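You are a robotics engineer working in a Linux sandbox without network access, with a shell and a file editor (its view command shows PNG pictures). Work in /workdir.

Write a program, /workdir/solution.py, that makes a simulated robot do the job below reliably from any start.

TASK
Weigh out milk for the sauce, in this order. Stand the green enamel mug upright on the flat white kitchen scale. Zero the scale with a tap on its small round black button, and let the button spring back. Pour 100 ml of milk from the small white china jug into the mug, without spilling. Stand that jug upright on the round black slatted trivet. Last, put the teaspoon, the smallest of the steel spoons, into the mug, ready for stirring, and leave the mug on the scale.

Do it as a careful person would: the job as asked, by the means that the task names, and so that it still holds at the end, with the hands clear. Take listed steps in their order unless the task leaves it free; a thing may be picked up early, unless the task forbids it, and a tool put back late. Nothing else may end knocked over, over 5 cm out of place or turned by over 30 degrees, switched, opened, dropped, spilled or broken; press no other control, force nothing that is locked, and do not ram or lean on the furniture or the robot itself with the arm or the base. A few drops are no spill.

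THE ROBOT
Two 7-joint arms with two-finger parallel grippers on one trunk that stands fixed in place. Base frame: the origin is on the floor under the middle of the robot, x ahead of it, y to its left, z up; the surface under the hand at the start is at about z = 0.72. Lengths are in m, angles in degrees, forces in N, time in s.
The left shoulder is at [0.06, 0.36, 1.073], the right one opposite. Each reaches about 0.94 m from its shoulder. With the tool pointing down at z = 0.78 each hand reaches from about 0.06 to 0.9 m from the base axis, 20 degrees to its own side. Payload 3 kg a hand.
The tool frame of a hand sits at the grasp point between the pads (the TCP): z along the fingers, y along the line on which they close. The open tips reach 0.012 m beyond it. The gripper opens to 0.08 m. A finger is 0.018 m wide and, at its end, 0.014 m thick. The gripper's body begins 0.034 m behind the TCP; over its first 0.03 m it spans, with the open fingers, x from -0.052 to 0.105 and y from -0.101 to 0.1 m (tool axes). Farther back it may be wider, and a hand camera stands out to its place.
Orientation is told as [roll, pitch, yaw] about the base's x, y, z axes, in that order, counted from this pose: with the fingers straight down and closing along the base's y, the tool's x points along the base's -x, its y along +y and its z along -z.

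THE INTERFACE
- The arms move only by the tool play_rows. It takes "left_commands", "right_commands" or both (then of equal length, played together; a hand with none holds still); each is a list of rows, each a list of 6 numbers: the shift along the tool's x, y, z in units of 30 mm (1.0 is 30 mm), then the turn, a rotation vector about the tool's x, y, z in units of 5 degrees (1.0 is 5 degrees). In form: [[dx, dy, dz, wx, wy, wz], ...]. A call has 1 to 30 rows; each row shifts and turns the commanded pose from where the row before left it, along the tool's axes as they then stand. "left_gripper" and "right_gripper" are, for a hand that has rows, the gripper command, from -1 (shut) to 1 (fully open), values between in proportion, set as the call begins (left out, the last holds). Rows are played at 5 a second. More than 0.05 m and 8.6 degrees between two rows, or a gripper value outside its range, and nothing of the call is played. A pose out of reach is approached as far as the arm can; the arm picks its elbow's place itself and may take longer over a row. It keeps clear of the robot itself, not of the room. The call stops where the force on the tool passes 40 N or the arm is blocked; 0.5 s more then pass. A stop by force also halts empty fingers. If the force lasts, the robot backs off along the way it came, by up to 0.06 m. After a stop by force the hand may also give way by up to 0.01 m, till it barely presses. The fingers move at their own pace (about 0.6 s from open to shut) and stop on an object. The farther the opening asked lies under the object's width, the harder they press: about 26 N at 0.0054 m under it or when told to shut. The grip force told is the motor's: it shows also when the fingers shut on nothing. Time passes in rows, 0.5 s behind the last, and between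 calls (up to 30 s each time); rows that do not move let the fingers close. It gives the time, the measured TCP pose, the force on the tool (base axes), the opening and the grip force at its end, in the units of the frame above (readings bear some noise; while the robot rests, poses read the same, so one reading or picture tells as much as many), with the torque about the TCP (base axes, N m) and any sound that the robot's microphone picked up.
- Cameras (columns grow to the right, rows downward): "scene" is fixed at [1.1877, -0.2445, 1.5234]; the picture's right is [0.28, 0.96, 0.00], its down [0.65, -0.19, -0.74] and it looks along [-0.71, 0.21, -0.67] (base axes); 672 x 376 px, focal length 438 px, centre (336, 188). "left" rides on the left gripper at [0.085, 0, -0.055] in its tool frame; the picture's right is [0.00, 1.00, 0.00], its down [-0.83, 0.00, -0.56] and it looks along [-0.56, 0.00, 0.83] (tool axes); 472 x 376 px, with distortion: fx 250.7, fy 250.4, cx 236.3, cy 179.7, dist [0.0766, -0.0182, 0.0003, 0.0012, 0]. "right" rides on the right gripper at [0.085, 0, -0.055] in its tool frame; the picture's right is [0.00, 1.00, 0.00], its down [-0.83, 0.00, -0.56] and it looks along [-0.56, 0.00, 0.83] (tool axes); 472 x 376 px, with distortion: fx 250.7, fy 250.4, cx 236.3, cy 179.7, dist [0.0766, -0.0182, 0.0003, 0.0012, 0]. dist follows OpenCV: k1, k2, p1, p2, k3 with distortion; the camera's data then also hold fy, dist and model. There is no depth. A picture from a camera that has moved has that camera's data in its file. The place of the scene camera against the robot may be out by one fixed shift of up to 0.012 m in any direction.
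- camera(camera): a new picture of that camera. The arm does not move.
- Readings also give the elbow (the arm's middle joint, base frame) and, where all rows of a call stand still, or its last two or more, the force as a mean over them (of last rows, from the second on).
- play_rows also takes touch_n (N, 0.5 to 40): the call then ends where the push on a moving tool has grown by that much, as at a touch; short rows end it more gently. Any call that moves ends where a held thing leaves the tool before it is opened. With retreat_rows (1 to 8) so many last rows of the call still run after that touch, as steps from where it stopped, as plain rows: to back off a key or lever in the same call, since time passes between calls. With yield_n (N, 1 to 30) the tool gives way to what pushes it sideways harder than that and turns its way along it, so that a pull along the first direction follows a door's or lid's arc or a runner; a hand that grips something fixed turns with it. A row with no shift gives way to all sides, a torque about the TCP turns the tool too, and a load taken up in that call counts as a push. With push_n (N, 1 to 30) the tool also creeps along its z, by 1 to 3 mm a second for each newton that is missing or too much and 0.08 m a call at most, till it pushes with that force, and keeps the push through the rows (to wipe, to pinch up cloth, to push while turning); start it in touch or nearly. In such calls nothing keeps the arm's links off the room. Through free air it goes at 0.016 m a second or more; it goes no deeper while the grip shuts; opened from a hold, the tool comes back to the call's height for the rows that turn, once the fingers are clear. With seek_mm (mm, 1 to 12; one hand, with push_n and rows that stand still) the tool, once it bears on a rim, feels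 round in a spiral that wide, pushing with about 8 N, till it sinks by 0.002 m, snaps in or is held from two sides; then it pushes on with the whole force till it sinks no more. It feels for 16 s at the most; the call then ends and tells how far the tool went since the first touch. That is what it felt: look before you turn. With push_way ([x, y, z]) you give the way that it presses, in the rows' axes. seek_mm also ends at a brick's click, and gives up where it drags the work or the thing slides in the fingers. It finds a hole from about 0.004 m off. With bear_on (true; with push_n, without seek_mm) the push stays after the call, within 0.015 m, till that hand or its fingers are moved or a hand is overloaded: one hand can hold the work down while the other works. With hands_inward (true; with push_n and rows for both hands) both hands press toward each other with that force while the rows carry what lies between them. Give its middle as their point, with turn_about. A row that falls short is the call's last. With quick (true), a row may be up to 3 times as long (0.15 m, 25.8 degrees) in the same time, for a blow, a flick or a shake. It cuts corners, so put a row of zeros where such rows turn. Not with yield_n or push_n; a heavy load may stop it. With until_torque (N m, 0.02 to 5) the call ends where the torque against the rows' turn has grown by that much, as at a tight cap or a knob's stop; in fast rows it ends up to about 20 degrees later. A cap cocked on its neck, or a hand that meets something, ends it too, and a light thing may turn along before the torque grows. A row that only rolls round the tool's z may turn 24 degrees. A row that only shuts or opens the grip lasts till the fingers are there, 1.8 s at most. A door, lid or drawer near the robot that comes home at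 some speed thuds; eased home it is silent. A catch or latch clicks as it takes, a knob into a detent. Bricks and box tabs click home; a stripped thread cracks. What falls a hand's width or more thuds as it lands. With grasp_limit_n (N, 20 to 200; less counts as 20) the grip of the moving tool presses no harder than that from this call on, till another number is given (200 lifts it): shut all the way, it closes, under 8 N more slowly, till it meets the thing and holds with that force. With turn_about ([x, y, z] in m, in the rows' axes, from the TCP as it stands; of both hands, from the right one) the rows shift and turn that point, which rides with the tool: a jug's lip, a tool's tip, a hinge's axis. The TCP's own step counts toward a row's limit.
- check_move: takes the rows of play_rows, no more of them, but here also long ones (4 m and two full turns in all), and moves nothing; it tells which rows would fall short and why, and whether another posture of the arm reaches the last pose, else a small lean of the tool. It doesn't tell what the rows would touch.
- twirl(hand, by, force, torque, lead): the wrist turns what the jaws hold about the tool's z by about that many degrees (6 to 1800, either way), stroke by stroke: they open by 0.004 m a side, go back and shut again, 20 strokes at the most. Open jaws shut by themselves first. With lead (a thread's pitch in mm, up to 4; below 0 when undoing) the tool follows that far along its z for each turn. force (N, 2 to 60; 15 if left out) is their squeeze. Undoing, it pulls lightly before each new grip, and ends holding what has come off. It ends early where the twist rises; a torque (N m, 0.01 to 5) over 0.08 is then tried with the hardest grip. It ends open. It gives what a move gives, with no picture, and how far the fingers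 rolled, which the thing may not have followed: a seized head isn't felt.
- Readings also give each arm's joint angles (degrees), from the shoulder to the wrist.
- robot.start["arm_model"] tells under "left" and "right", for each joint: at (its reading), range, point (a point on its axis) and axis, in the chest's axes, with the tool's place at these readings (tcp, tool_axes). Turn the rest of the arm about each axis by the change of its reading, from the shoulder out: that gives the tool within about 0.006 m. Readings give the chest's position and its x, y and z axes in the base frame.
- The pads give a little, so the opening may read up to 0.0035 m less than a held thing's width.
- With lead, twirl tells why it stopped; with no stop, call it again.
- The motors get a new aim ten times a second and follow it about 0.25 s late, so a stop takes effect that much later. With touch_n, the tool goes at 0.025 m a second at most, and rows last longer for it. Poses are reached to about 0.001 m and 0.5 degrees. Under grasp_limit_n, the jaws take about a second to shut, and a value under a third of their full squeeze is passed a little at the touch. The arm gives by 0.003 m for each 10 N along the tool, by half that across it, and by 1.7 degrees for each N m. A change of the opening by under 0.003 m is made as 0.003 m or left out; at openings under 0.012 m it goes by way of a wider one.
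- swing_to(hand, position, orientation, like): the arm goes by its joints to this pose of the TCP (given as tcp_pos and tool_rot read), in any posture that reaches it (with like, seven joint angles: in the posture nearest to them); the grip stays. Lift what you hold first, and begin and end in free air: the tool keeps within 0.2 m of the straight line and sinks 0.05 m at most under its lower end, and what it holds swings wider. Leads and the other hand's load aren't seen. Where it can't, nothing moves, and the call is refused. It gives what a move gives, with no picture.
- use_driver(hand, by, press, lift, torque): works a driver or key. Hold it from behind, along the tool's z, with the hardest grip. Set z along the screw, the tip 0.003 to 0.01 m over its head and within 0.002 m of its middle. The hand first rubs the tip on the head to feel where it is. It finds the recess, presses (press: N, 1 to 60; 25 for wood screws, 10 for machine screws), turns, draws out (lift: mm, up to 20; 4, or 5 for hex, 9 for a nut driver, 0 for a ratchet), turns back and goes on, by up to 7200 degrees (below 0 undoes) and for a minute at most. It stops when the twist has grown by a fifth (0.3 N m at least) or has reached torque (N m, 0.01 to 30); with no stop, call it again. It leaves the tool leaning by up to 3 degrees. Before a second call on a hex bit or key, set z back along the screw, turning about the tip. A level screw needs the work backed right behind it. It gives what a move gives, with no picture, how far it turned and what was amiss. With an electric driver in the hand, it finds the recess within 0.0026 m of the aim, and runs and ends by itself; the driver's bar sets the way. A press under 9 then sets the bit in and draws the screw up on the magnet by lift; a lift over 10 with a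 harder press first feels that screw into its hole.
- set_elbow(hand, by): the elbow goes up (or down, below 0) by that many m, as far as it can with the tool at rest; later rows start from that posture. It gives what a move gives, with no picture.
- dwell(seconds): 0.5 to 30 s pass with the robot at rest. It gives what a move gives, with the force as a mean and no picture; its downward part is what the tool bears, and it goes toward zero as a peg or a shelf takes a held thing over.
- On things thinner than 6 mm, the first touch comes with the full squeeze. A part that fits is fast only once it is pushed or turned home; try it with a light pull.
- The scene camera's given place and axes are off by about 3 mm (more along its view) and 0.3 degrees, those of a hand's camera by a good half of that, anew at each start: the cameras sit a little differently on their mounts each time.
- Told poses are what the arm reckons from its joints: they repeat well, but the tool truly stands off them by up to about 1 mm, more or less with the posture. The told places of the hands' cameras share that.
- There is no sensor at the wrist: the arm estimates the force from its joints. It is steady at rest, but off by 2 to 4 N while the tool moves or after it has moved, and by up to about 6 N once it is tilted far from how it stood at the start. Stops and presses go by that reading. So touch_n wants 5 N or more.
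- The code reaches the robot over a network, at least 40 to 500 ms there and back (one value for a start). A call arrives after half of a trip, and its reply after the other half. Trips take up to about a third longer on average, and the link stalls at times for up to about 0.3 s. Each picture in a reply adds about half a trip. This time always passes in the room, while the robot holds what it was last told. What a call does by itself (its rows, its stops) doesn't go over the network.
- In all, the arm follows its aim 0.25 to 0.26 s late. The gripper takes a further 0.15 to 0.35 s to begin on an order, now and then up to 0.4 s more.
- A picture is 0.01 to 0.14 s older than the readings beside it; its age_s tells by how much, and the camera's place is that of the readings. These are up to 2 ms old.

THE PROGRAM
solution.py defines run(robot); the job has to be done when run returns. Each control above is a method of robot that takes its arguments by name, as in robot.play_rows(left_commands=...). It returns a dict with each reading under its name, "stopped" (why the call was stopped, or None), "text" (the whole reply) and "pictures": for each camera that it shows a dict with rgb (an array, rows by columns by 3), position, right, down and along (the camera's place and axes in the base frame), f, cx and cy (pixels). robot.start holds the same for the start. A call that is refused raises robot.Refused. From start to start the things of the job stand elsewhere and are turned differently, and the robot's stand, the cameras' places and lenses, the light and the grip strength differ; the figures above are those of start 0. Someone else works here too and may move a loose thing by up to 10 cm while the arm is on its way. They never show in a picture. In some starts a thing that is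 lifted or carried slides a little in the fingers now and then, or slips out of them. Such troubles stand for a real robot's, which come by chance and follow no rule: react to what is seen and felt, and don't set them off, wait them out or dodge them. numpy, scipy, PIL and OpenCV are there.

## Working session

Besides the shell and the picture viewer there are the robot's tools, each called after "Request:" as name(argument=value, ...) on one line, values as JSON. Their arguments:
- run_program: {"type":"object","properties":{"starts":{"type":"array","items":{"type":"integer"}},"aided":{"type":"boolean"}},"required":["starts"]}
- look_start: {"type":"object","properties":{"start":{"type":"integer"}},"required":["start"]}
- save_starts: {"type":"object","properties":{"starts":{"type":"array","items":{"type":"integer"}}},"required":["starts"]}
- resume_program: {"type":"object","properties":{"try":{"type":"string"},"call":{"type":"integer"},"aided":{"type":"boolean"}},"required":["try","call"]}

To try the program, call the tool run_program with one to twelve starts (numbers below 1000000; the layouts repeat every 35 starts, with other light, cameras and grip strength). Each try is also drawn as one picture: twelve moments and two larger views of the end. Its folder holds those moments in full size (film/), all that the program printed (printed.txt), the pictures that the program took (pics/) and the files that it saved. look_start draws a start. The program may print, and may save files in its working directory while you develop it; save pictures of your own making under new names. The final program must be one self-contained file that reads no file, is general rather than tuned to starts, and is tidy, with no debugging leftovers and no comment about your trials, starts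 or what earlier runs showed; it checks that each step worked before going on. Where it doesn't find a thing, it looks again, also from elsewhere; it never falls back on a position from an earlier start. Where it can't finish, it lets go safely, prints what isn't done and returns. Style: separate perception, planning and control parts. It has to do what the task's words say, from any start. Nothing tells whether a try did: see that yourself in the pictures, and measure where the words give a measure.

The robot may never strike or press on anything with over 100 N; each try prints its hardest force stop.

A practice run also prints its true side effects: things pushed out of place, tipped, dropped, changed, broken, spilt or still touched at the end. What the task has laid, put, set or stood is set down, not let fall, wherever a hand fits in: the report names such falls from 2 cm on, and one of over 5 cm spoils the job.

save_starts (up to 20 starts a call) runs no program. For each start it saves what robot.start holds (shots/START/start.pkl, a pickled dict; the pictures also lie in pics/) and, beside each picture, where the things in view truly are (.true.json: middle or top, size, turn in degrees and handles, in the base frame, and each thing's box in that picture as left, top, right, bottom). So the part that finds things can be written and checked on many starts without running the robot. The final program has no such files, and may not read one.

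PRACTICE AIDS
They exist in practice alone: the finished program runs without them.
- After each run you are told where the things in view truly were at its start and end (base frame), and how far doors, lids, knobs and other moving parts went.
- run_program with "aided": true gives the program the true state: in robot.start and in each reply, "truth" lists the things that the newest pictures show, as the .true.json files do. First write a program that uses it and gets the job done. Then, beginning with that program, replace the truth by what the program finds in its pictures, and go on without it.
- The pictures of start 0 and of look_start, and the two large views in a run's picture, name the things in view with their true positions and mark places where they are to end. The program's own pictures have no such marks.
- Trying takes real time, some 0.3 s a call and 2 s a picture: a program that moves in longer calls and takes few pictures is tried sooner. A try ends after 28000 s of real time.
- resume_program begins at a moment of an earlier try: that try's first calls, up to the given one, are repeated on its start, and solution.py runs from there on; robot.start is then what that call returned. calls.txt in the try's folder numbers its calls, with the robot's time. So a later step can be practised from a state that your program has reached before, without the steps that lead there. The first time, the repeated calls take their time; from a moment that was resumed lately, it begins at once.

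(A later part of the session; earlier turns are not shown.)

```bash
cd /workdir; cat src/b2_relief.py src/b3_display.py src/b4_scene.py src/d1_rig.py
```

```text
class Relief:
    """Heights of what stands on the table, and where its top is bare."""

    CELL = 0.005
    CORNER = np.array([0.1, -0.8])
    SHAPE = (200, 320)
    LIFT = {"mug": 0.035, "jug": 0.035, "spoon": 0.02}  # the room left between a carried thing and the table
    CLEARANCE = 0.02  # and between it and whatever stands there
    LITTER = 0.03  # the height allowed for where the table does not show bare
    ROUTE_LEGS = 10
    places = np.dstack([*(np.indices(SHAPE) * CELL + CORNER[:, None, None]), np.zeros(SHAPE)])

    def __init__(self, heights, clear):
        self.heights, self.clear = heights, clear

    @classmethod
    def cells(cls, points):
        index = np.round((np.asarray(points)[..., :2] - cls.CORNER) / cls.CELL).astype(int)
        return tuple(np.moveaxis(np.clip(index, 0, np.array(cls.SHAPE) - 1), -1, 0))

    def with_things(self, things):
        """A copy that also holds the given things, with sloping margins around everything."""
        heights, clear = self.heights.copy(), self.clear.copy()
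        for kind, pose in sorted(things.items(), key=lambda item: item[1][2]):
            local = (self.places - pose[:3] * [1, 1, 0]) @ axes(make_pose((0, 0, 0), yaw=pose[5]))
            for x, y, radius, top in FOOTPRINTS[kind]:
                inside = np.hypot(local[..., 0] - x, local[..., 1] - y) < radius
                heights[inside], clear[inside] = pose[2] + top, False
        offsets = np.hypot(*(np.indices((9, 9)) - 4)) * self.CELL
        return Relief(ndimage.grey_dilation(heights, structure=-4 * np.maximum(0, offsets - 0.003)), clear)

    def gap(self, points):
        """Least height of the points over what is under them."""
        return (points[:, 2] - self.heights[self.cells(points)]).min()

    @cache
    def floor(self, kind):
        """The height at which a thing, turned any way, can be carried over each cell."""
        past_edge = np.maximum.accumulate(self.clear) | ~self.clear.any(0)
        littered = past_edge & ~ndimage.binary_closing(self.clear, iterations=2)
        tops = np.maximum(self.heights, TABLE + self.LITTER * littered)
        floors = [cv2.dilate(tops, disc(round(radius / self.CELL))) - height for radius, height in UNDERSIDES[kind]]
        return np.maximum(np.max(floors, 0) + self.CLEARANCE, TABLE + self.LIFT[kind])

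    @cache
    def routes(self, kind, start, end):
        """Costs and waypoints of the straight way, and of a bent one if that stays lower and over bare table."""
        shares, way = np.linspace(0, 1, 4 * self.ROUTE_LEGS + 1)[:, None], np.subtract(end, start)
        routes = []
        for bend in (0, -0.12, 0.12, -0.25, 0.25, -0.4, 0.4):
            line = start + shares * way + bend * np.sin(np.pi * shares) * np.cross(UP, way)
            line[:, 2] = ndimage.maximum_filter1d(self.floor(kind)[self.cells(line)], 9)
            cost = 20 * (line[:, 2].mean() - TABLE) + 1 - self.clear[self.cells(line)].mean() + abs(bend)
            routes.append((cost, line[::4]))
        return [routes[i] for i in {0, np.argmin([cost for cost, _ in routes])}]

    def _room(self):
        """How far the bare table reaches around each cell."""
        return ndimage.distance_transform_edt(ndimage.binary_closing(self.clear)) * self.CELL

    def free_spots(self, radius):
        """Places on a coarse grid with bare table all around."""
        return self.places[::8, ::8][self._room()[::8, ::8] > radius] + TABLE * UP

    def clearing(self, kind, point):
        """A wide stretch of bare table near the point, at the height that takes a thing straight there."""
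        costs = flat_distance(np.moveaxis(self.places, 2, 0), point) + 4 * np.maximum(0, 0.13 - self._room())
        place = self.places[np.unravel_index(costs.argmin(), self.SHAPE)]
        return place + self.floor(kind)[self.cells(np.linspace(place, point, 40))].max() * UP


class Carver:
    """Builds the relief of the clutter: the space through which no view sees bare table."""

    LEVELS = TABLE + np.arange(0.0, 0.091, 0.01)

    def __init__(self, views, things):
        ground = Relief.places + TABLE * UP
        shown = sum(view.sample(view.tones, ground)[..., 3] > 0.999 for view in views)
        bare = sum(view.sample(view.wood * view.tones[..., 3], ground) > 0.5 for view in views)
        broad = ndimage.binary_opening(bare > 0.74 * shown, iterations=5)
        parts = ndimage.label(broad)[0]
        largest = np.argwhere(parts == np.bincount(parts[broad], minlength=1).argmax())
        hull = cv2.convexHull(largest[:, ::-1].astype(np.int32))
        self.top = cv2.fillConvexPoly(np.zeros(Relief.SHAPE, np.uint8), hull, 1) > 0
        self.inland = ndimage.binary_erosion(np.maximum.accumulate(self.top), iterations=8, border_value=1)
        self.free, self.filled = np.zeros((2, len(self.LEVELS), *Relief.SHAPE))
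        self.viewpoints = []
        for view in views:
            self.add(view, things)

    def add(self, view, things):
        """Count a view's votes, unless one from the same place has been counted."""
        if any(np.linalg.norm(view.origin - point) < 0.03 for point in self.viewpoints):
            return
        self.viewpoints.append(view.origin)
        verdicts = view.verdicts(things)
        for free, filled, z in zip(self.free, self.filled, self.LEVELS):
            points = Relief.places + z * UP
            behind = view.origin + (points - view.origin) * (view.origin[2] - TABLE) / max(view.origin[2] - z, 0.01)
            votes = view.sample(verdicts, points)
            free += votes < -0.9
            filled += (votes > 0.1) & self.inland[Relief.cells(behind)]

    def relief(self):
        solid = (self.filled > 1 + 3 * self.free) & self.inland
        heights = np.where(solid, self.LEVELS[:, None, None] + 0.01, TABLE).max(0)
        heights = ndimage.grey_opening(heights, 3)
        return Relief(heights, self.top & (self.filled[0] <= 1.5 * self.free[0]) & (heights <= TABLE))


class Display:
    """Reads the scale by matching its display against drawings of all the numbers it may show."""

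    VALUES = np.arange(-20, 400)
    PIXEL, SHAPE, LEEWAY = 0.0005, (44, 112), 11
    UNIT, BASELINE = 0.000217, -26  # of the glyphs' coordinates
    TEXT_WIDTH = 0.0515  # longer texts are shrunk to this
    # Each glyph's width and its strokes, as x, y, x, y, ...
    GLYPHS = {
        "0": (55.6, [28, 64, 41, 57, 45, 34, 41, 12, 28, 5, 15, 12, 11, 34, 15, 57, 28, 64]),
        "1": (55.6, [12, 51, 30, 63], [30, 63, 30, 6], [11, 5, 48, 5]),
        "2": (55.6, [11, 52, 17, 61, 28, 64, 39, 60, 43, 50, 38, 38, 25, 27, 14, 16, 10, 6], [10, 5, 47, 5]),
        "3": (55.6, [11, 53, 17, 61, 28, 64, 39, 61, 43, 51, 38, 41, 24, 36],
              [24, 35, 39, 31, 45, 20, 39, 8, 28, 5, 16, 8, 10, 17]),
        "4": (55.6, [39, 5, 39, 64], [36, 63, 7, 20], [7, 19, 50, 19]),
        "5": (55.6, [45, 63, 15, 63], [15, 63, 13, 35], [13, 35, 29, 41, 41, 36, 45, 23, 40, 9, 28, 5, 16, 8, 11, 15]),
        "6": (55.6, [43, 57, 30, 64, 17, 58, 11, 40, 11, 25, 16, 10, 29, 5, 41, 10, 45, 22, 41, 35, 29, 40, 12, 31]),
        "7": (55.6, [9, 63, 45, 63], [45, 62, 32, 40, 24, 21, 22, 5]),
        "8": (55.6, [28, 37, 15, 42, 12, 52, 17, 62, 28, 65, 39, 62, 44, 52, 41, 42, 28, 37],
              [28, 36, 14, 31, 10, 20, 15, 8, 28, 4, 41, 8, 46, 20, 42, 31, 28, 36]),
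        "9": (55.6, [12, 12, 26, 5, 39, 11, 45, 29, 45, 44, 39, 59, 27, 64, 15, 59, 10, 46, 15, 33, 26, 28, 44, 37]),
        "g": (61.1, [46, 36, 28, 49, 15, 42, 11, 27, 15, 12, 28, 5, 46, 18],
              [48, 48, 48, 24, 47, 1, 43, -11, 31, -16, 19, -14, 14, -8]),
        "-": (33.3, [10, 26, 24, 26]),
        " ": (27.8,),
    }

    def __init__(self):
        curves = {sign: [CubicSpline(np.linspace(0, 1, len(s) // 2), np.reshape(s, (-1, 2)))(np.linspace(0, 1, 30))
                         for s in strokes] for sign, (_, *strokes) in self.GLYPHS.items()}
        self.patterns = self._normalised(np.array([self._drawing(f"{value} g", curves) for value in self.VALUES]))

    def _drawing(self, text, curves):
        canvas = np.zeros(np.multiply(self.SHAPE, 4), np.uint8)
        width = sum(self.GLYPHS[sign][0] for sign in text)
        zoom = min(self.UNIT, self.TEXT_WIDTH / width) * 4 / self.PIXEL
        pen = np.array([-width / 2, self.BASELINE])
        for sign in text:
            lines = [(pen + curve) * [zoom, -zoom] + np.divide(canvas.shape[::-1], 2) for curve in curves[sign]]
            cv2.polylines(canvas, [line.astype(np.int32) for line in lines], False, 255, round(12 * zoom))
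            pen[0] += self.GLYPHS[sign][0]
        small = cv2.resize(canvas, self.SHAPE[::-1], interpolation=cv2.INTER_AREA)
        return cv2.GaussianBlur(small.astype(np.float32), (0, 0), 1.3)

    @staticmethod
    def _normalised(images):
        rows = images.reshape(-1, images.shape[-2] * images.shape[-1])
        rows = rows - rows.mean(1, keepdims=True)
        return rows / np.maximum(np.linalg.norm(rows, axis=1, keepdims=True), 1e-6)

    def read(self, view, scale):
        """The grams shown, or None if the display is not legible."""
        shape = np.add(self.SHAPE, 2 * self.LEEWAY)
        down, right = (np.indices(shape) - (shape[:, None, None] - 1) / 2) * self.PIXEL
        grey = view.sample(view.rgb, to_world(scale, SCALE_DISPLAY + np.dstack([-down, -right, 0 * down]))).mean(2)
        ink = 1 - grey / np.maximum(ndimage.grey_closing(grey, 13), 1)
        windows = self._normalised(np.lib.stride_tricks.sliding_window_view(ink, self.SHAPE))
        scores = (windows @ self.patterns.T).max(0)
        return int(self.VALUES[scores.argmax()]) if scores.max() > 0.85 else None


class Scene:
    """What is known about the things of the job and the clutter around them."""

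    # Least scores at which a fit is believed where the thing is expected, at which it is believed
    # anywhere else, and at which no better one is sought.
    LIKELY = {"mug": 0.36, "jug": 0.45, "spoon": 0.5, "scale": 0.5, "trivet": 0.5}
    CLEAR = {"mug": 0.45, "jug": 0.55, "spoon": 0.56, "scale": 0.6, "trivet": 0.62}
    SURE = {"mug": 0.5, "jug": 0.7, "spoon": 0.7, "scale": 0.7, "trivet": 0.65}
    GLIMPSED = {"mug": 0.2, "scale": 0.42, "trivet": 0.38}  # the same for a part that shows where it should
    HELD = {"mug": 0.36, "jug": 0.38}  # the same for a new hold in the fingers; the spoon is too thin to tell
    BASES = {"scale": SCALE_HEIGHT, "trivet": TRIVET_HEIGHT}

    def __init__(self):
        self.things = {}
        self.missing = ["scale", "trivet", "mug", "jug", "spoon"]
        self.carver = None

    def find_missing(self, views, bars):
        """Search the whole table for the missing things."""
        for kind in list(self.missing):
            self._adopt(kind, views, self._search(kind, views), bars[kind])
        if not self.missing and self.carver is None:
            self.carver = Carver(views, self.things)

    def track(self, kind, view):
        """Find a thing again at or near its last place; if the view does not show it, it is missing."""
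        last = self.things[kind]
        sighting = refit(kind, view, last)
        if sighting.score < self.SURE[kind]:
            nearby = self._search(kind, [view], centre=last[:2], half=(0.16, 0.16), count=4)
            sighting = nearby if nearby.score > sighting.score + 0.04 else sighting
        bars = self.LIKELY if flat_distance(sighting.pose, last) < 0.02 else self.CLEAR
        if not self._adopt(kind, [view], sighting, bars[kind]):
            return False
        self.carver.add(view, self.things)
        return True

    def in_place(self, kind, view):
        """Whether a thing is still at its place, going by the part in view; None if that is too small."""
        here, elsewhere, part = glimpse(kind, view, self.things[kind])
        return bool(here > max(self.GLIMPSED[kind], elsewhere - 0.12)) if part > 0.15 else None

    def carries(self, base, pose):
        """Whether something at this pose stands on the scale or the trivet."""
        return flat_distance(pose, self.things[base]) < SCALE_HALF[1]

    def relief(self, without=None):
        return self.carver.relief().with_things({kind: pose for kind, pose in self.things.items() if kind != without})

    def _search(self, kind, views, **box):
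        """The best fit of a thing on the bare table within a box, or on the scale or the trivet."""
        sightings = [search(kind, views, **box)]
        for base, height in self.BASES.items():
            if kind in SOLIDS and base in self.things:
                on_base = search(kind, views, TABLE + height, self.things[base][:2], (0.09, 0.09), 4)
                sightings = [sighting for sighting in sightings if not self.carries(base, sighting.pose)]
                sightings.append(on_base if self.carries(base, on_base.pose) else UNSEEN)
        return best_of(sightings)

    def _adopt(self, kind, views, sighting, bar):
        self.missing = [other for other in self.missing if other != kind]
        if sighting.score < bar:
            self.missing.append(kind)
            return False
        last = self.things.get(kind)
        self.things[kind] = with_handle(views, sighting.pose, last) if kind == "mug" else sighting.pose
        return True


# ======================================================================================
# Control
# ======================================================================================

class Rig:
    """The robot's controls in terms of hand poses."""

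    ROW_TIME = 0.2
    MAX_ROWS = 30

    def __init__(self, robot):
        self.robot = robot
        self.readings = dict(robot.start)
        self.aims = {side: self.pose(side) for side in SIDES}

    def pose(self, side):
        return np.r_[self.readings[f"{side}_tcp_pos"], self.readings[f"{side}_tool_rot"]]

    def joints(self, side):
        return np.radians(self.readings[f"{side}_joint angles"])

    def width(self, side):
        return self.readings[f"{side}_gripper_width"]

    def time(self):
        return self.readings["t"]

    def _call(self, control, **arguments):
        reply = getattr(self.robot, control)(**arguments)
        self.readings.update(reply)
        return reply

    def picture(self, side):
        return self._call("camera", camera=side)["pictures"][side]

    def wait(self, seconds):
        self._call("dwell", seconds=seconds)

    def swing(self, side, pose, joints):
        """Go by the joints to a pose in the given posture; tell whether the hand got there."""
        try:
            self._call("swing_to", hand=side, position=pose[:3].tolist(), orientation=wrap(pose[3:]).tolist(),
                       like=np.degrees(joints).tolist())
        except self.robot.Refused:
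            return False
        self.aims[side] = self.pose(side)
        return np.linalg.norm(self.aims[side][:3] - pose[:3]) < 0.01

    def set_opening(self, side, opening):
        self._call("play_rows", **{f"{side}_commands": [[0.0] * 6] * 4, f"{side}_gripper": self._order(opening)})
        return self.width(side)

    def move(self, side, *poses, speed=0.2, spin=40.0, opening=None, flowing=False, **guards):
        """Go through the poses, easing into and out of each leg unless flowing; tell whether it ran to its end."""
        if opening is not None:
            guards[f"{side}_gripper"] = self._order(opening)
        path = np.array([self.aims[side], *poses])
        calls = [[]]
        for stretch in [path] if flowing else np.stack([path[:-1], path[1:]], 1):
            for leg in self._legs(stretch, speed, spin):
                if len(calls[-1]) + len(leg) > self.MAX_ROWS:
                    calls.append([])
                calls[-1] += leg
        return all(self._play(side, steps, guards) for steps in calls)

    def feel(self, side, pose, slack, speed=0.025, force=8):
        """Go to a pose or to a touch; tell whether that is within the slack of it.

        The force reading drifts while the arm moves, so an earlier touch has to be felt twice.
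        """
        for _ in range(2):
            self.move(side, pose, speed=speed, touch_n=force)
            if near(self.pose(side), pose, slack, 3):
                return True
        return False

    def tap(self, side, depth, force):
        """Go down slowly till the push has grown by the force, and back off in the same call."""
        sinks = [*np.arange(0.001, depth, 0.001), depth - 0.008, depth - 0.016]
        self._play(side, [raised(self.aims[side], -sink) for sink in sinks], {"touch_n": force, "retreat_rows": 2})

    def _legs(self, path, speed, spin):
        lengths, turns = np.linalg.norm(np.diff(path[:, :3], axis=0), axis=1), angle_between(path[:-1], path[1:])
        times = np.r_[0, np.cumsum(np.maximum(lengths / speed, turns / spin) + 1e-6)]
        place_at = interp1d(times / times[-1], path[:, :3], axis=0)
        turn_at = Slerp(times / times[-1], Rotation.from_matrix(axes(path)))
        rows = times[-1] / self.ROW_TIME
        parts = max(1, int(np.ceil(rows / (self.MAX_ROWS - 3))))
        count = int(np.ceil(rows / parts)) + (2 if rows > 1.5 else 1)
        pace = np.minimum(np.minimum(np.arange(count), np.arange(count)[::-1]) + 1, 3)
        shares = (np.arange(parts)[:, None] + np.cumsum(pace) / pace.sum()) / parts
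        return [list(pose_from(place_at(part), turn_at(part).as_matrix())) for part in shares]

    def _play(self, side, steps, guards):
        rows = []
        for before, after in zip([self.aims[side]] + steps, steps):
            tool = axes(before) @ TOOL_AXES
            turn = Rotation.from_matrix(tool.T @ axes(after) @ TOOL_AXES).as_rotvec(degrees=True)
            rows.append(np.r_[(after[:3] - before[:3]) @ tool / 0.03, turn / 5].tolist())
        stopped = self._call("play_rows", **{f"{side}_commands": rows}, **guards)["stopped"]
        reached = self.pose(side)
        miss, skew = np.linalg.norm(reached[:3] - steps[-1][:3]), angle_between(reached, steps[-1])
        self.aims[side] = reached if stopped or miss > 0.0035 or skew > 1.5 else steps[-1]
        return not stopped and miss < 0.008 and skew < 4

    @staticmethod
    def _order(opening):
        return float(np.clip(2 * opening / FULL_OPENING - 1, -1, 1))
```

```bash
cd /workdir; cat src/d2_work.py
```

```text
# A thing in a hand. Hold is the hand's pose in the thing's frame, and looks is that pose as the
# camera has it; origin is where the thing was taken from.
Load = namedtuple("Load", "side kind grip hold looks origin")
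GENTLE = 0.04  # m/s at which things are lifted and lowered


class Worker:
    """Looks for things, takes them, carries them and sets them down, checking each move."""

    # Poses of the left hand, mirrored for the right one, from which the table is searched.
    STATIONS = [(0.45, 0.14, 1.06, 6, 22, 0), (0.56, 0.28, 1.02, 0, 30, 0), (0.42, 0.46, 1.02, 0, 38, 0),
                (0.38, 0.16, 1.02, 0, 40, -30)]
    EASY = 6.5  # a haul that costs more is weighed against one with a stopover

    def __init__(self, robot):
        self.rig, self.planner, self.scene = Rig(robot), Planner(robot.start), Scene()
        self.things = self.scene.things
        self.load = None
        self.camera_offsets, self.first_views = {}, []

    # Looking

    def calibrate(self):
        """Find where the hands' cameras truly sit; the pictures of the start then serve as first views."""
        for side in SIDES:
            picture, hand = self.rig.robot.start["pictures"][side], self.rig.pose(side)
            self.park(side)
            self.camera_offsets[side] = camera_offset(picture, hand, self.rig.picture(side))
            self.first_views.append(View(picture, hand, FULL_OPENING, self.camera_offsets[side]))

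    def _view_of(self, side, picture):
        return View(picture, self.rig.pose(side), self.rig.width(side), self.camera_offsets[side])

    def view(self, side):
        """A new view from a hand, less what the load and the other arm hide."""
        view = self._view_of(side, self.rig.picture(side))
        carried = {self.load.kind: self._carried()} if self.load else {}
        view.hide(carried, zip(self._spheres(other_side(side)), ARM_RADII))
        return view

    def views_of(self, target, distance=0.24, slant=10):
        """Go to one view of the target after another, for as long as more are asked for."""
        self.free_hands()
        side = min(SIDES, key=lambda side: flat_distance(target, self.planner.arms[side].shoulder))
        for turns in ((0, -25, 25), (45, 70), (-45, -70)):
            plans = self.planner.look(side, target, turns, distance, slant)
            if plans:
                plan = plans[0]
                if not near(self.rig.aims[side], plan.path[-1], 0.015, 5):
                    plan = self.enter(plans)
                    self.rig.move(side, plan.path[-1], opening=FULL_OPENING)
                yield self.view(side)
                self.planner.failures.append(plan)

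    def find_missing(self):
        """Look for what is missing: around its last place, then over the whole table from more and more sides."""
        for kind in [kind for kind in self.things if kind in self.scene.missing]:
            any(self.scene.track(kind, view) for view in self.views_of(self.things[kind][:3], 0.3))
        if not self.scene.missing:
            return
        views, self.first_views = self.first_views, []
        for side in SIDES:
            self.park(side)
        views += [self.view(side) for side in SIDES]
        for station in self.STATIONS:
            for side, arm in self.planner.arms.items():
                self.rig.move(side, np.multiply(station, [1, arm.outward, 1, arm.outward, 1, arm.outward]))
                views.append(self.view(side))
                self.rig.move(side, self.planner.park_pose(side))
            self.scene.find_missing(views, Scene.LIKELY if station is self.STATIONS[-1] else Scene.CLEAR)
            if not self.scene.missing:
                return
        raise Unfinished("cannot find the " + " or the ".join(self.scene.missing))

    def confirm(self, kind, *views, expected=None, turn=14):
        """Make sure that a thing is where it was thought to be, and refine its pose."""
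        expected = self.things[kind] if expected is None else expected
        if not any(self.scene.track(kind, view) for view in views):
            raise Setback(f"the {kind} is not in view")
        if not near(self.things[kind], expected, 0.014, turn):
            raise Setback(f"the {kind} is not where it was")

    def recheck(self, kind, views):
        """Make sure that a thing has not been moved, as far as the views show it."""
        doubts = []
        for view in views:
            in_place = self.scene.in_place(kind, view)
            if in_place:
                return
            if in_place is not None:
                doubts.append(view)
        if doubts:
            self.confirm(kind, *doubts)

    def both_views(self, side):
        """A view from this hand and, if it is asked for, one from the other."""
        return map(self.view, (side, other_side(side)))

    # Moving an empty hand

    def _spheres(self, side):
        return self.planner.arms[side].spheres(self.rig.joints(side)[None])[0]

    def _rise(self, side):
        pose = self.rig.aims[side]
        if pose[2] < TRAVEL_HEIGHT - 0.01:
            above = at_height(pose, min(pose[2] + HOVER, TRAVEL_HEIGHT))
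            self.rig.move(side, above, self.planner.arms[side].entry(pose))

    def _swing(self, plan):
        """Swing to the start of a plan; tell whether the arm got there."""
        side = plan.side
        postures = self.planner.swings(side, self.rig.joints(side), plan.joints[0], self._spheres(other_side(side)))
        poses = [self.planner.arms[side].pose(posture) for posture in postures[:-1]] + [plan.path[0]]
        return bool(postures) and all(self.rig.swing(side, *stop) for stop in zip(poses, postures))

    def park(self, side):
        park = self.planner.parks[side]
        if np.abs(self.rig.joints(side) - park.joints[0]).max() > 0.15:
            self._rise(side)
            if not self._swing(park):
                hand = self.rig.aims[side]
                self.rig.move(side, np.r_[park.path[0][:2], hand[2:]])
                if not self.rig.swing(side, park.path[0], park.joints[0]):
                    self.rig.move(side, park.path[0])

    def enter(self, plans):
        """Swing to the start of the first plan that can be reached, and give that plan."""
        for plan in plans[:24]:
            if not self.load:
                self.park(other_side(plan.side))
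            self._rise(plan.side)
            if self._swing(plan):
                return plan
            self.park(plan.side)
            if self._swing(plan):
                return plan
            self.planner.failures.append(plan)
        raise Setback("the arms find no way there")

    # Handling things

    def bring(self, kind, grips, goals, suits=lambda plan: True):
        """Bring a thing to the start of one of its goals, by way of a stopover if need be; give the plan."""
        relief = self.scene.relief(without=kind)

        def onward(thing):
            return self.planner.hauls(kind, thing, grips(thing, relief), goals, relief)

        if self.load:
            plan = self._carry(goals, suits)
            if plan:
                return plan
            self.set_aside(self.planner.stopovers(onward, self._carried(), relief))
        thing = self.things[kind]
        plans = onward(thing)
        if not plans or plans[0].cost > self.EASY:
            stops = self.planner.stopovers(onward, thing, relief)
            detours = self.planner.hauls(kind, thing, ANY_GRIPS[kind](thing, relief), lambda *_: stops, relief)
            if detours and (not plans or detours[0].cost + 2 < plans[0].cost):
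                self._pick(kind, detours)
                self.set_aside(stops)
                plans = onward(self.things[kind])
        self._pick(kind, plans)
        plan = self._carry(goals, suits)
        if not plan:
            raise Setback(f"the {kind} has to be taken anew")
        return plan

    def _pick(self, kind, plans):
        plan = self.enter(plans)
        side, grip, planned = plan.side, plan.choice, self.things[kind]
        self.planner.failures.append(plan)  # till the fingers hold the thing
        for height, speed in ((HOVER, 0.2), (0.035, 0.1)):
            above = raised(compose(self.things[kind], grip.hand), height)
            arrived = self.rig.move(side, above, speed=speed, opening=grip.opening)
            self.confirm(kind, self.view(side), expected=planned, turn=30)
            if not arrived:
                raise Setback(f"the hand did not get to the {kind}")
        grasp = compose(self.things[kind], grip.hand)
        least, most = grip.widths
        if not (self.rig.feel(side, grasp, 0.004) and least <= self.rig.set_opening(side, 0) <= most):
            self._let_go(side, grip.opening)
            raise Setback(f"the fingers missed the {kind}")
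        self.planner.failures.pop()
        self.load = Load(side, kind, grip, grip.hold, self._seen_hold(side, kind, grip.hold, 0.02), self.things[kind])
        self.move_load(raised(grasp, Relief.LIFT[kind]))

    def _seen_hold(self, side, kind, hold, margin):
        """The hold as the hand's camera has it now, or as it was if the camera cannot tell."""
        if kind not in Scene.HELD:
            return hold
        seen = fit_hold(kind, self._view_of(side, self.rig.picture(side)), self.rig.pose(side), hold, margin)
        return seen.pose if seen.score > Scene.HELD[kind] else hold

    def _carried(self):
        return compose(self.rig.pose(self.load.side), invert(self.load.hold))

    def _still_holds(self):
        return self.rig.width(self.load.side) > 0.8 * self.load.grip.widths[0]

    def move_load(self, *poses, speed=GENTLE, spin=35):
        """Move the hand with its load, make sure that the load came along, and see how it sits now."""
        side, kind, grip, hold, looks, _ = self.load
        arrived = self.rig.move(side, *poses, speed=speed, spin=spin, flowing=True)
        if not arrived:
            self.rig.wait(1.0)
        seen = self._seen_hold(side, kind, looks, 0.15)
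        self.things[kind] = self._carried()
        if not self._still_holds():
            self.release(at_height(make_pose(self.things[kind][:3], yaw=self.things[kind][5]), TABLE), grip.opening)
            self.scene.missing.append(kind)
            raise Setback(f"the {kind} slipped out")
        self.load = self.load._replace(hold=compose(compose(hold, invert(looks)), seen), looks=seen)
        if not arrived:
            raise Setback(f"the {kind} did not get through")

    def holds_well(self):
        return near(self.load.hold, self.load.grip.hold, 0.009, 7)

    def _carry(self, goals, suits=lambda plan: True):
        """Carry the load to the start of a goal, planning anew whenever it slides; give the plan, if any."""
        for _ in range(6):
            side, kind, _, hold, *_ = self.load
            plans = self.planner.deliver(side, kind, self.rig.aims[side], hold, self.rig.joints(side),
                                         goals(side, hold), self.scene.relief(without=kind))
            plan = next(filter(suits, plans), None)
            if not plan:
                break
            lift, *route, arrival = plan.path[1:Relief.ROUTE_LEGS + 3]
            for poses, speed in (([lift], GENTLE), (route, 2 * GENTLE), ([arrival], GENTLE)):
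                if not near(poses[-1], self.rig.aims[side], 0.003, 1):
                    self.move_load(*poses, speed=speed)
                if not near(self.load.hold, hold, 0.002, 2):
                    break
            else:
                return plan
        return None

    def free_hands(self):
        if self.load:
            self.set_aside()

    def set_aside(self, stops=()):
        """Stand the load on the bare table: at one of the stops, or else near where it came from."""
        side, kind, *_, origin = self.load
        spots = sorted(self.scene.relief(without=kind).free_spots(0.07), key=lambda spot: flat_distance(spot, origin))
        anywhere = [standing_goal(spot, origin[5] + turn, 10 * flat_distance(spot, origin))
                    for spot, turn in product(spots[:36:3], range(0, 360, 45))]
        plan = self._carry(lambda *_: stops) or self._carry(lambda *_: anywhere)
        if not plan:
            self.move_load(self.planner.arms[side].entry(self.rig.aims[side]))
            plan = self._carry(lambda *_: anywhere)
        if not plan:
            raise Unfinished(f"there is no place for the {kind}")
        self.set_down(plan.choice.poses[-1])

    def stand_on(self, base, kind, goals):
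        """Stand a thing on the scale or the trivet, after a last look that it is still there."""
        plan = self.bring(kind, ANY_GRIPS[kind], goals)
        self.recheck(base, self.both_views(plan.side))
        self.set_down(plan.choice.poses[-1])

    def set_down(self, rest):
        """Lower the load till it stands, let go, and see that it stands there."""
        side, kind, grip, hold, *_ = self.load
        self.rig.move(side, compose(raised(rest, 0.012), hold), speed=0.025, touch_n=8)
        if self._still_holds():
            lowest = raised(rest, 0 if kind == "spoon" else -0.009)
            self.rig.feel(side, compose(lowest, hold), 0.015, speed=0.008, force=6)
        self.release(rest, grip.opening)
        self.confirm(kind, self.view(side))

    def put_down_here(self):
        """Lower the load onto whatever is under it, and let go."""
        side, _, grip, *_ = self.load
        self.rig.move(side, at_height(self.rig.aims[side], TABLE), speed=0.025, touch_n=8)
        self.release(self._carried(), grip.opening)

    def release(self, rest, opening):
        side, self.things[self.load.kind] = self.load.side, rest
        self.load = None
        self._let_go(side, opening)

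    def _let_go(self, side, opening):
        self.rig.set_opening(side, opening)
        clear = compose(self.rig.aims[side], make_pose(0.035 * UP))
        self.rig.move(side, clear, raised(clear, HOVER - 0.035), speed=0.08)
```

```bash
cd /workdir; cat src/d3_job.py; cat dev/t_grain.py dev/spoonheld.py
```

```text
class Job:
    """The steps of the job, each checked before the next begins."""

    ATTEMPTS = 10
    ENOUGH = MILK_GRAMS - 3
    GRAMS_PER_DEGREE = 5.5  # the most that a degree of tilt lets out
    RUN_ON = 2.0  # s for which milk goes on running at a steady tilt
    CUT_OFF = 0.8  # s from a picture till tilting back has stopped the flow

    def __init__(self, robot):
        self.worker, self.display = Worker(robot), Display()
        self.rig, self.planner, self.scene = self.worker.rig, self.worker.planner, self.worker.scene
        self.things = self.scene.things
        self.tap_force = 7.0
        self.milk = 0
        self.blind_posts = []  # places from which the display could not be read
        self.spoon_given = False
        self.steps = {"stand the mug on the scale": self.stand_mug, "zero the scale": self.zero_scale,
                      "pour 100 ml of milk": self.pour_milk, "stand the jug on the trivet": self.stand_jug,
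                      "put the teaspoon into the mug": self.put_spoon, "see that all is in place": self.check_all}

    def do(self):
        self.worker.calibrate()
        for name, step in list(self.steps.items()):
            self._persist(step)
            del self.steps[name]
            print("Done:", name)

    def _persist(self, step):
        for _ in range(self.ATTEMPTS):
            try:
                self.worker.find_missing()
                return step()
            except Setback as setback:
                print(f"Trying again: {setback}.")
        raise Unfinished("it went wrong too often")

    def clear_hands(self):
        """Set down whatever is still held and take both hands away."""
        hindrances = (Setback, Unfinished, self.rig.robot.Refused)
        for _ in range(3):
            with suppress(*hindrances):
                self.worker.free_hands()
        if self.worker.load:
            with suppress(*hindrances):
                self.worker.put_down_here()
        for side in SIDES:
            with suppress(*hindrances):
                self.worker.park(side)

    def _weigh(self):
        """Read the scale aslant, clear of the ceiling's glare, and see that the mug is where it was."""
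        for view in self.worker.views_of(to_world(self.things["scale"], [-0.02, 0, 0.03]), slant=40):
            self.worker.confirm("scale", view)
            self.worker.confirm("mug", view)
            grams = self.display.read(view, self.things["scale"])
            if grams is not None:
                return grams
        raise Setback("the scale's display cannot be read")

    def _weigh_mug(self, distance=0.018, angle=35):
        """Stand the mug on the scale, unless it is that near its place there, and read the scale."""
        goals = mug_goals(self.things["scale"], self.planner.shoulders)
        if self.worker.load or not any(near(self.things["mug"], goal.poses[-1], distance, angle) for goal in goals):
            self.worker.stand_on("scale", "mug", lambda *_: goals)
        return self._weigh()

    def stand_mug(self):
        if self._weigh_mug() < 20:
            raise Setback("the scale does not bear the mug")

    def zero_scale(self):
        self._weigh_mug()
        relief, planned = self.scene.relief(), self.things["scale"]
        plan = self.worker.enter(sorted((plan for side in SIDES for plan in self.planner.tap(side, planned, relief)),
                                        key=lambda plan: plan.cost))
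        side, touch = plan.side, compose(invert(planned), plan.path[-1])
        self.rig.move(side, raised(plan.path[-1], HOVER), opening=0)
        view = self.worker.view(side)
        self.worker.confirm("scale", view)
        self.worker.recheck("mug", [view])
        if self.rig.feel(side, raised(compose(self.things["scale"], touch), 0.007), 0.004):
            self.rig.tap(side, 0.018, self.tap_force)
        self.rig.move(side, raised(self.rig.aims[side], HOVER - 0.01), speed=0.1)
        if abs(self._weigh()) > 1:
            self.tap_force = min(self.tap_force + 4, 24)
            raise Setback("the scale does not show zero")

    def pour_milk(self):
        def goals(side, hold):
            arm = self.planner.arms[side]
            far = arm.stretch(make_pose(self.things["trivet"][:3] + 0.15 * UP)) > Planner.MAX_STRETCH
            return [goal._replace(cost=goal.cost + 3 * far)
                    for goal in pour_goals(self.things["mug"], hold, arm.shoulder)]

        def posts(pour):
            return [plan for plan in self.planner.watch(pour, self.things["scale"], self.things["mug"])
                    if all(np.linalg.norm(plan.path[-1][:3] - blind[:3]) > 0.04 for blind in self.blind_posts)]

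        self.worker.free_hands()
        self.milk = self._weigh_mug()
        if self.milk < self.ENOUGH:
            pour = self.worker.bring("jug", jug_grips, goals, lambda plan: self.worker.holds_well() and posts(plan))
            while self.milk < self.ENOUGH:
                post = self.worker.enter(posts(pour))
                try:
                    self.rig.move(post.side, *post.path[1:], speed=0.12, opening=FULL_OPENING)
                    if not self._pour_watched(pour.choice.poses[0], post.side):
                        self.blind_posts.append(post.path[-1])
                finally:
                    self.rig.move(post.side, *post.path[1::-1], speed=0.12)
                    self.worker.park(post.side)

    def _pour_watched(self, ready, observer):
        """Pour till the scale shows enough, and right the jug; tell whether the scale could be read."""
        if not self._read_milk(observer):
            return False
        tilt = POUR_TILTS[0]
        try:
            while self.milk < self.ENOUGH:
                for tilt in self._tilts(observer, tilt):
                    self._tilt_jug(ready[5], tilt, 12)
                    if not self.worker.holds_well():
                        raise Setback("the jug has slid in the fingers")
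                tilt = max(tilt - 10, POUR_TILTS[0])
                self._tilt_jug(ready[5], tilt, 30)
                self.rig.wait(1.5)
                if not self._read_milk(observer):
                    return False
            return True
        finally:
            if self.worker.load:
                self._tilt_jug(ready[5], POUR_TILTS[0], 30)
                self.worker.move_load(compose(ready, self.worker.load.hold), spin=20)

    def _tilts(self, observer, tilt):
        """The tilts to go through, in steps that shrink as the scale nears the mark."""
        readings = [(self.rig.time(), self.milk)]
        while tilt <= MAX_TILT:
            yield tilt
            if not (self._read_milk(observer) or self._read_milk(observer)):
                return
            readings.append((self.rig.time(), self.milk))
            seconds, grams = np.subtract(readings[-1], readings[-2])
            rate = max(0.0, grams / seconds)
            if self.milk + rate * self.CUT_OFF >= MILK_GRAMS - 1.5:
                return
            step = 0.7 * (MILK_GRAMS - self.milk - rate * self.RUN_ON) / self.GRAMS_PER_DEGREE
            tilt += np.clip(step, 0.5 if rate == 0 else 0, 3)
        raise Unfinished("the jug has run dry")

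    def _tilt_jug(self, yaw, tilt, spin):
        side, _, _, hold, *_ = self.worker.load
        now = compose(self.rig.aims[side], invert(hold))[4]
        tilts = sorted((step for step in POUR_TILTS if min(now, tilt) + 3 < step < max(now, tilt) - 3),
                       reverse=bool(tilt <= now))
        path = [compose(pour_pose(self.things["mug"], yaw, step, hold), hold) for step in tilts + [tilt]]
        self.worker.move_load(*path, speed=0.06, spin=spin)

    def _read_milk(self, observer):
        """See that the mug is in place and update the weight of the milk; tell whether it was legible."""
        view = self.worker.view(observer)
        if self.scene.in_place("mug", view) is False:
            self.scene.missing.append("mug")
            raise Setback("the mug is not under the jug")
        grams = self.display.read(view, self.things["scale"])
        if grams is None or not -3 <= grams - self.milk <= 35:
            return False
        self.milk = grams
        return True

    def stand_jug(self):
        trivet, arms = self.things["trivet"], self.planner.arms
        if self.worker.load or flat_distance(self.things["jug"], trivet) > TRIVET_RADIUS - 0.04:
            self.worker.stand_on("trivet", "jug", lambda side, _: trivet_goals(trivet, arms[side].shoulder))

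    def put_spoon(self):
        self.worker.free_hands()
        self._weigh_mug(0.07, 180)
        if not self.spoon_given:
            mug = self.things["mug"]
            clearing = self.scene.relief(without="spoon").clearing("spoon", mug[:3])
            plan = self.worker.bring("spoon", spoon_grips, lambda side, hold: spoon_goals(mug, hold, clearing))
            try:
                self._lower_spoon(plan.side, *plan.choice.poses[1:])
            except Setback:
                if self.worker.load or flat_distance(self.things["spoon"], mug) > MUG_WALL:
                    raise
                self.scene.missing.remove("spoon")  # it slipped out over the mug's mouth
            self.spoon_given = True
        if self._weigh() < self.milk + 5:
            self.spoon_given = False
            self.scene.missing.append("spoon")
            raise Setback("the scale does not bear the spoon")

    def _lower_spoon(self, side, above, rest):
        hand_above, hand_at_rest = compose(np.array([above, rest]), self.worker.load.hold)
        self.worker.move_load(hand_above, speed=0.2)
        self.worker.recheck("mug", self.worker.both_views(side))
        if not self.rig.feel(side, hand_at_rest, 0.035, force=6):
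            self.worker.move_load(hand_above)
            raise Setback("the spoon did not go into the mug")
        self.worker.release(rest, SPOON_RELEASE)

    def check_all(self):
        self.worker.free_hands()
        self.stand_jug()
        for view in self.worker.views_of(self.things["jug"][:3] + 0.05 * UP):
            self.worker.recheck("trivet", [view])
            return self.worker.confirm("jug", view)
        raise Setback("the jug cannot be seen")


def run(robot):
    job = Job(robot)
    try:
        job.do()
    except Exception as reason:  # whatever ends the job, the hands are still cleared
        print(f"Stopped: {reason}. Not done: {'; '.join(job.steps)}.")
    job.clear_hands()
from spoonheld import *
import surveys, time
def grain(view):
    light=view.tones[...,2]
    gx,gy=(cv2.Sobel(view.tones[...,:3],-1,*d)/8 for d in ((1,0),(0,1)))
    xx,yy,xy=(cv2.GaussianBlur(a.sum(2),(0,0),SIG) for a in (gx*gx,gy*gy,gx*gy))
    return np.dstack([xx-yy,2*xy])/(xx+yy+EPS)[...,None]*view.tones[...,3:]
SIG,EPS=1.5,0.02**2
def edges():
    x=np.r_[np.arange(-0.068,0.02,0.008),np.arange(0.022,0.0701,0.002)]
    side=np.c_[x,np.interp(x,SPOON_PROFILE[:,0],SPOON_PROFILE[:,1]),np.interp(x,SPOON_PROFILE[:,0],SPOON_PROFILE[:,2])]
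    return np.vstack([side,side[::-1]*[1,-1,1]])
E=edges()
def scores(view,G,poses):
    P=E@axes(poses).transpose(0,2,1)+poses[:,None,:3]
    px=view.project(P); t=np.roll(px,-1,1)-np.roll(px,1,1); a=2*np.arctan2(t[...,0],-t[...,1])
    g=cv2.remap(G,px,None,cv2.INTER_LINEAR); seen=view.sample(view.tones,P)[...,3]
    return (g[...,0]*np.cos(a)+g[...,1]*np.sin(a)).sum(1)/np.maximum(seen.sum(1),0.65*len(E))
def fit_sp(view,hand,hold):
    G=grain(view); nom=compose(hand,invert(hold))
    pinch=np.array([hold[0]+FINGER_REACH*0.8*np.sin(np.radians(abs(hold[4]))),0,0.006])
    S=np.array(list(product(np.arange(-0.014,0.0141,0.002),(-0.001,0,0.001),(0,),(0,),np.arange(-20,71,1.5),(-2,-1,0,1,2))))
    local=S.copy(); local[:,:3]+=pinch-axes(S)@pinch
    poses=pose_from(to_world(nom,local[:,:3]),axes(nom)@axes(local))
    s=scores(view,G,poses); small=(abs(S[:,4])<8)&(abs(S[:,0])<0.005)
    return s.max(),S[s.argmax()],poses[s.argmax()],s[small].max(),s[abs(S[:,4]-S[s.argmax(),4])>15].max()
def all_cases():
    C=cases()
    run='045_start1032'; f=f'/workdir/runs/{run}/pics/233_left.png'
    g=[g for g in spoon_grips(make_pose((0.3,0,TABLE)),Relief(np.full(Relief.SHAPE,TABLE),np.zeros(Relief.SHAPE,bool))) if abs(g.hold[4]-30)<1 and abs(g.hold[3])<1 and abs(g.hold[5])>170][0]
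    return C+[dict(name='1032',pic=surveys.raw(f),file=f,hand=surveys.pview(f)[1],width=0.006,off=surveys.offsets(run)['left'],hold=g.hold,truth=None)]
if __name__=='__main__':
    ims=[]; rows=[]; t0=time.time()
    for c in all_cases():
        nom=compose(c['hand'],invert(c['hold']))
        if nom[4]<30: continue
        v=cview(c); s,S,pose,small,other=fit_sp(v,c['hand'],c['hold'])
        rows.append((s,small,other,S[4]))
        if s-small>0.03 or s<0.45:
            print(c['name'],c['hold'][[3,4,5]].round(),f'{s:.2f} small {small:.2f} other {other:.2f}',S[[0,4]],'true',c['truth'] and c['truth']['tilt']-nom[4].round())
            ims.append(crop(c,v,[nom,pose],c['name']))
    R=np.array(rows); print(len(R),np.percentile(R,[0,5,50,95,100],axis=0).round(2),(time.time()-t0)/len(R))
    sheet(ims[-16:],16,'/workdir/view/b.png')
"""Pictures of a held spoon in dev runs: (name, view, hand, nominal hold, truth)."""
from runlib import *
import os
def cases():
    if os.path.exists('/tmp/spoonheld.pkl'): return pickle.load(open('/tmp/spoonheld.pkl','rb'))
    out=[]
    for d in sorted(glob.glob('/workdir/runs/0*')):
        run=os.path.basename(d)
        if not os.path.exists(d+'/meta.pkl') or int(run[:3])<17: continue
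        try: M=metas(run)
        except Exception: continue
        for n,m in M.items():
            L=m.get('load')
            if L and L[1]=='spoon' and L[0]==m['side'] and m['width']>0.001:
                try: off=offset_of(run,m['side'])
                except Exception: continue
                out.append(dict(name=f'{run[:3]}_{run[9:]}:{n}',pic=m['pic'],file=m['file'],hand=m['pose'],width=m['width'],off=off,hold=L[2][2] if np.ndim(L[2][2]) else L[2][1],truth=m['truth'].get('teaspoon')))
    pickle.dump(out,open('/tmp/spoonheld.pkl','wb')); return out
def cview(c): return View(dict(c['pic'],rgb=cv2.imread(c['file'])[...,::-1]),c['hand'],c['width'],c['off'])
def crop(c,v,poses,text):
    im=np.ascontiguousarray(v.rgb[...,::-1].astype(np.uint8))
    for pose,col in zip(poses,((0,0,255),(0,255,0))):
        for p in v.project(to_world(pose,np.vstack([SPOON_PROFILE*[1,s,1] for s in (-1,1)]))): cv2.circle(im,tuple(p.round().astype(int)),1,col,-1)
    im=np.ascontiguousarray(im[:,176:296]); cv2.putText(im,text,(2,370),0,0.36,(0,0,255),1); return im
if __name__=='__main__':
    C=cases(); print(len(C),sum(c['truth'] is not None for c in C)); print([c['truth'] for c in C if c['truth']][-1])
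    C=C[-48:]
    sheet([crop(c,cview(c),[compose(c['hand'],invert(c['hold']))],c['name']) for c in C],16,'/workdir/view/b.png')
```

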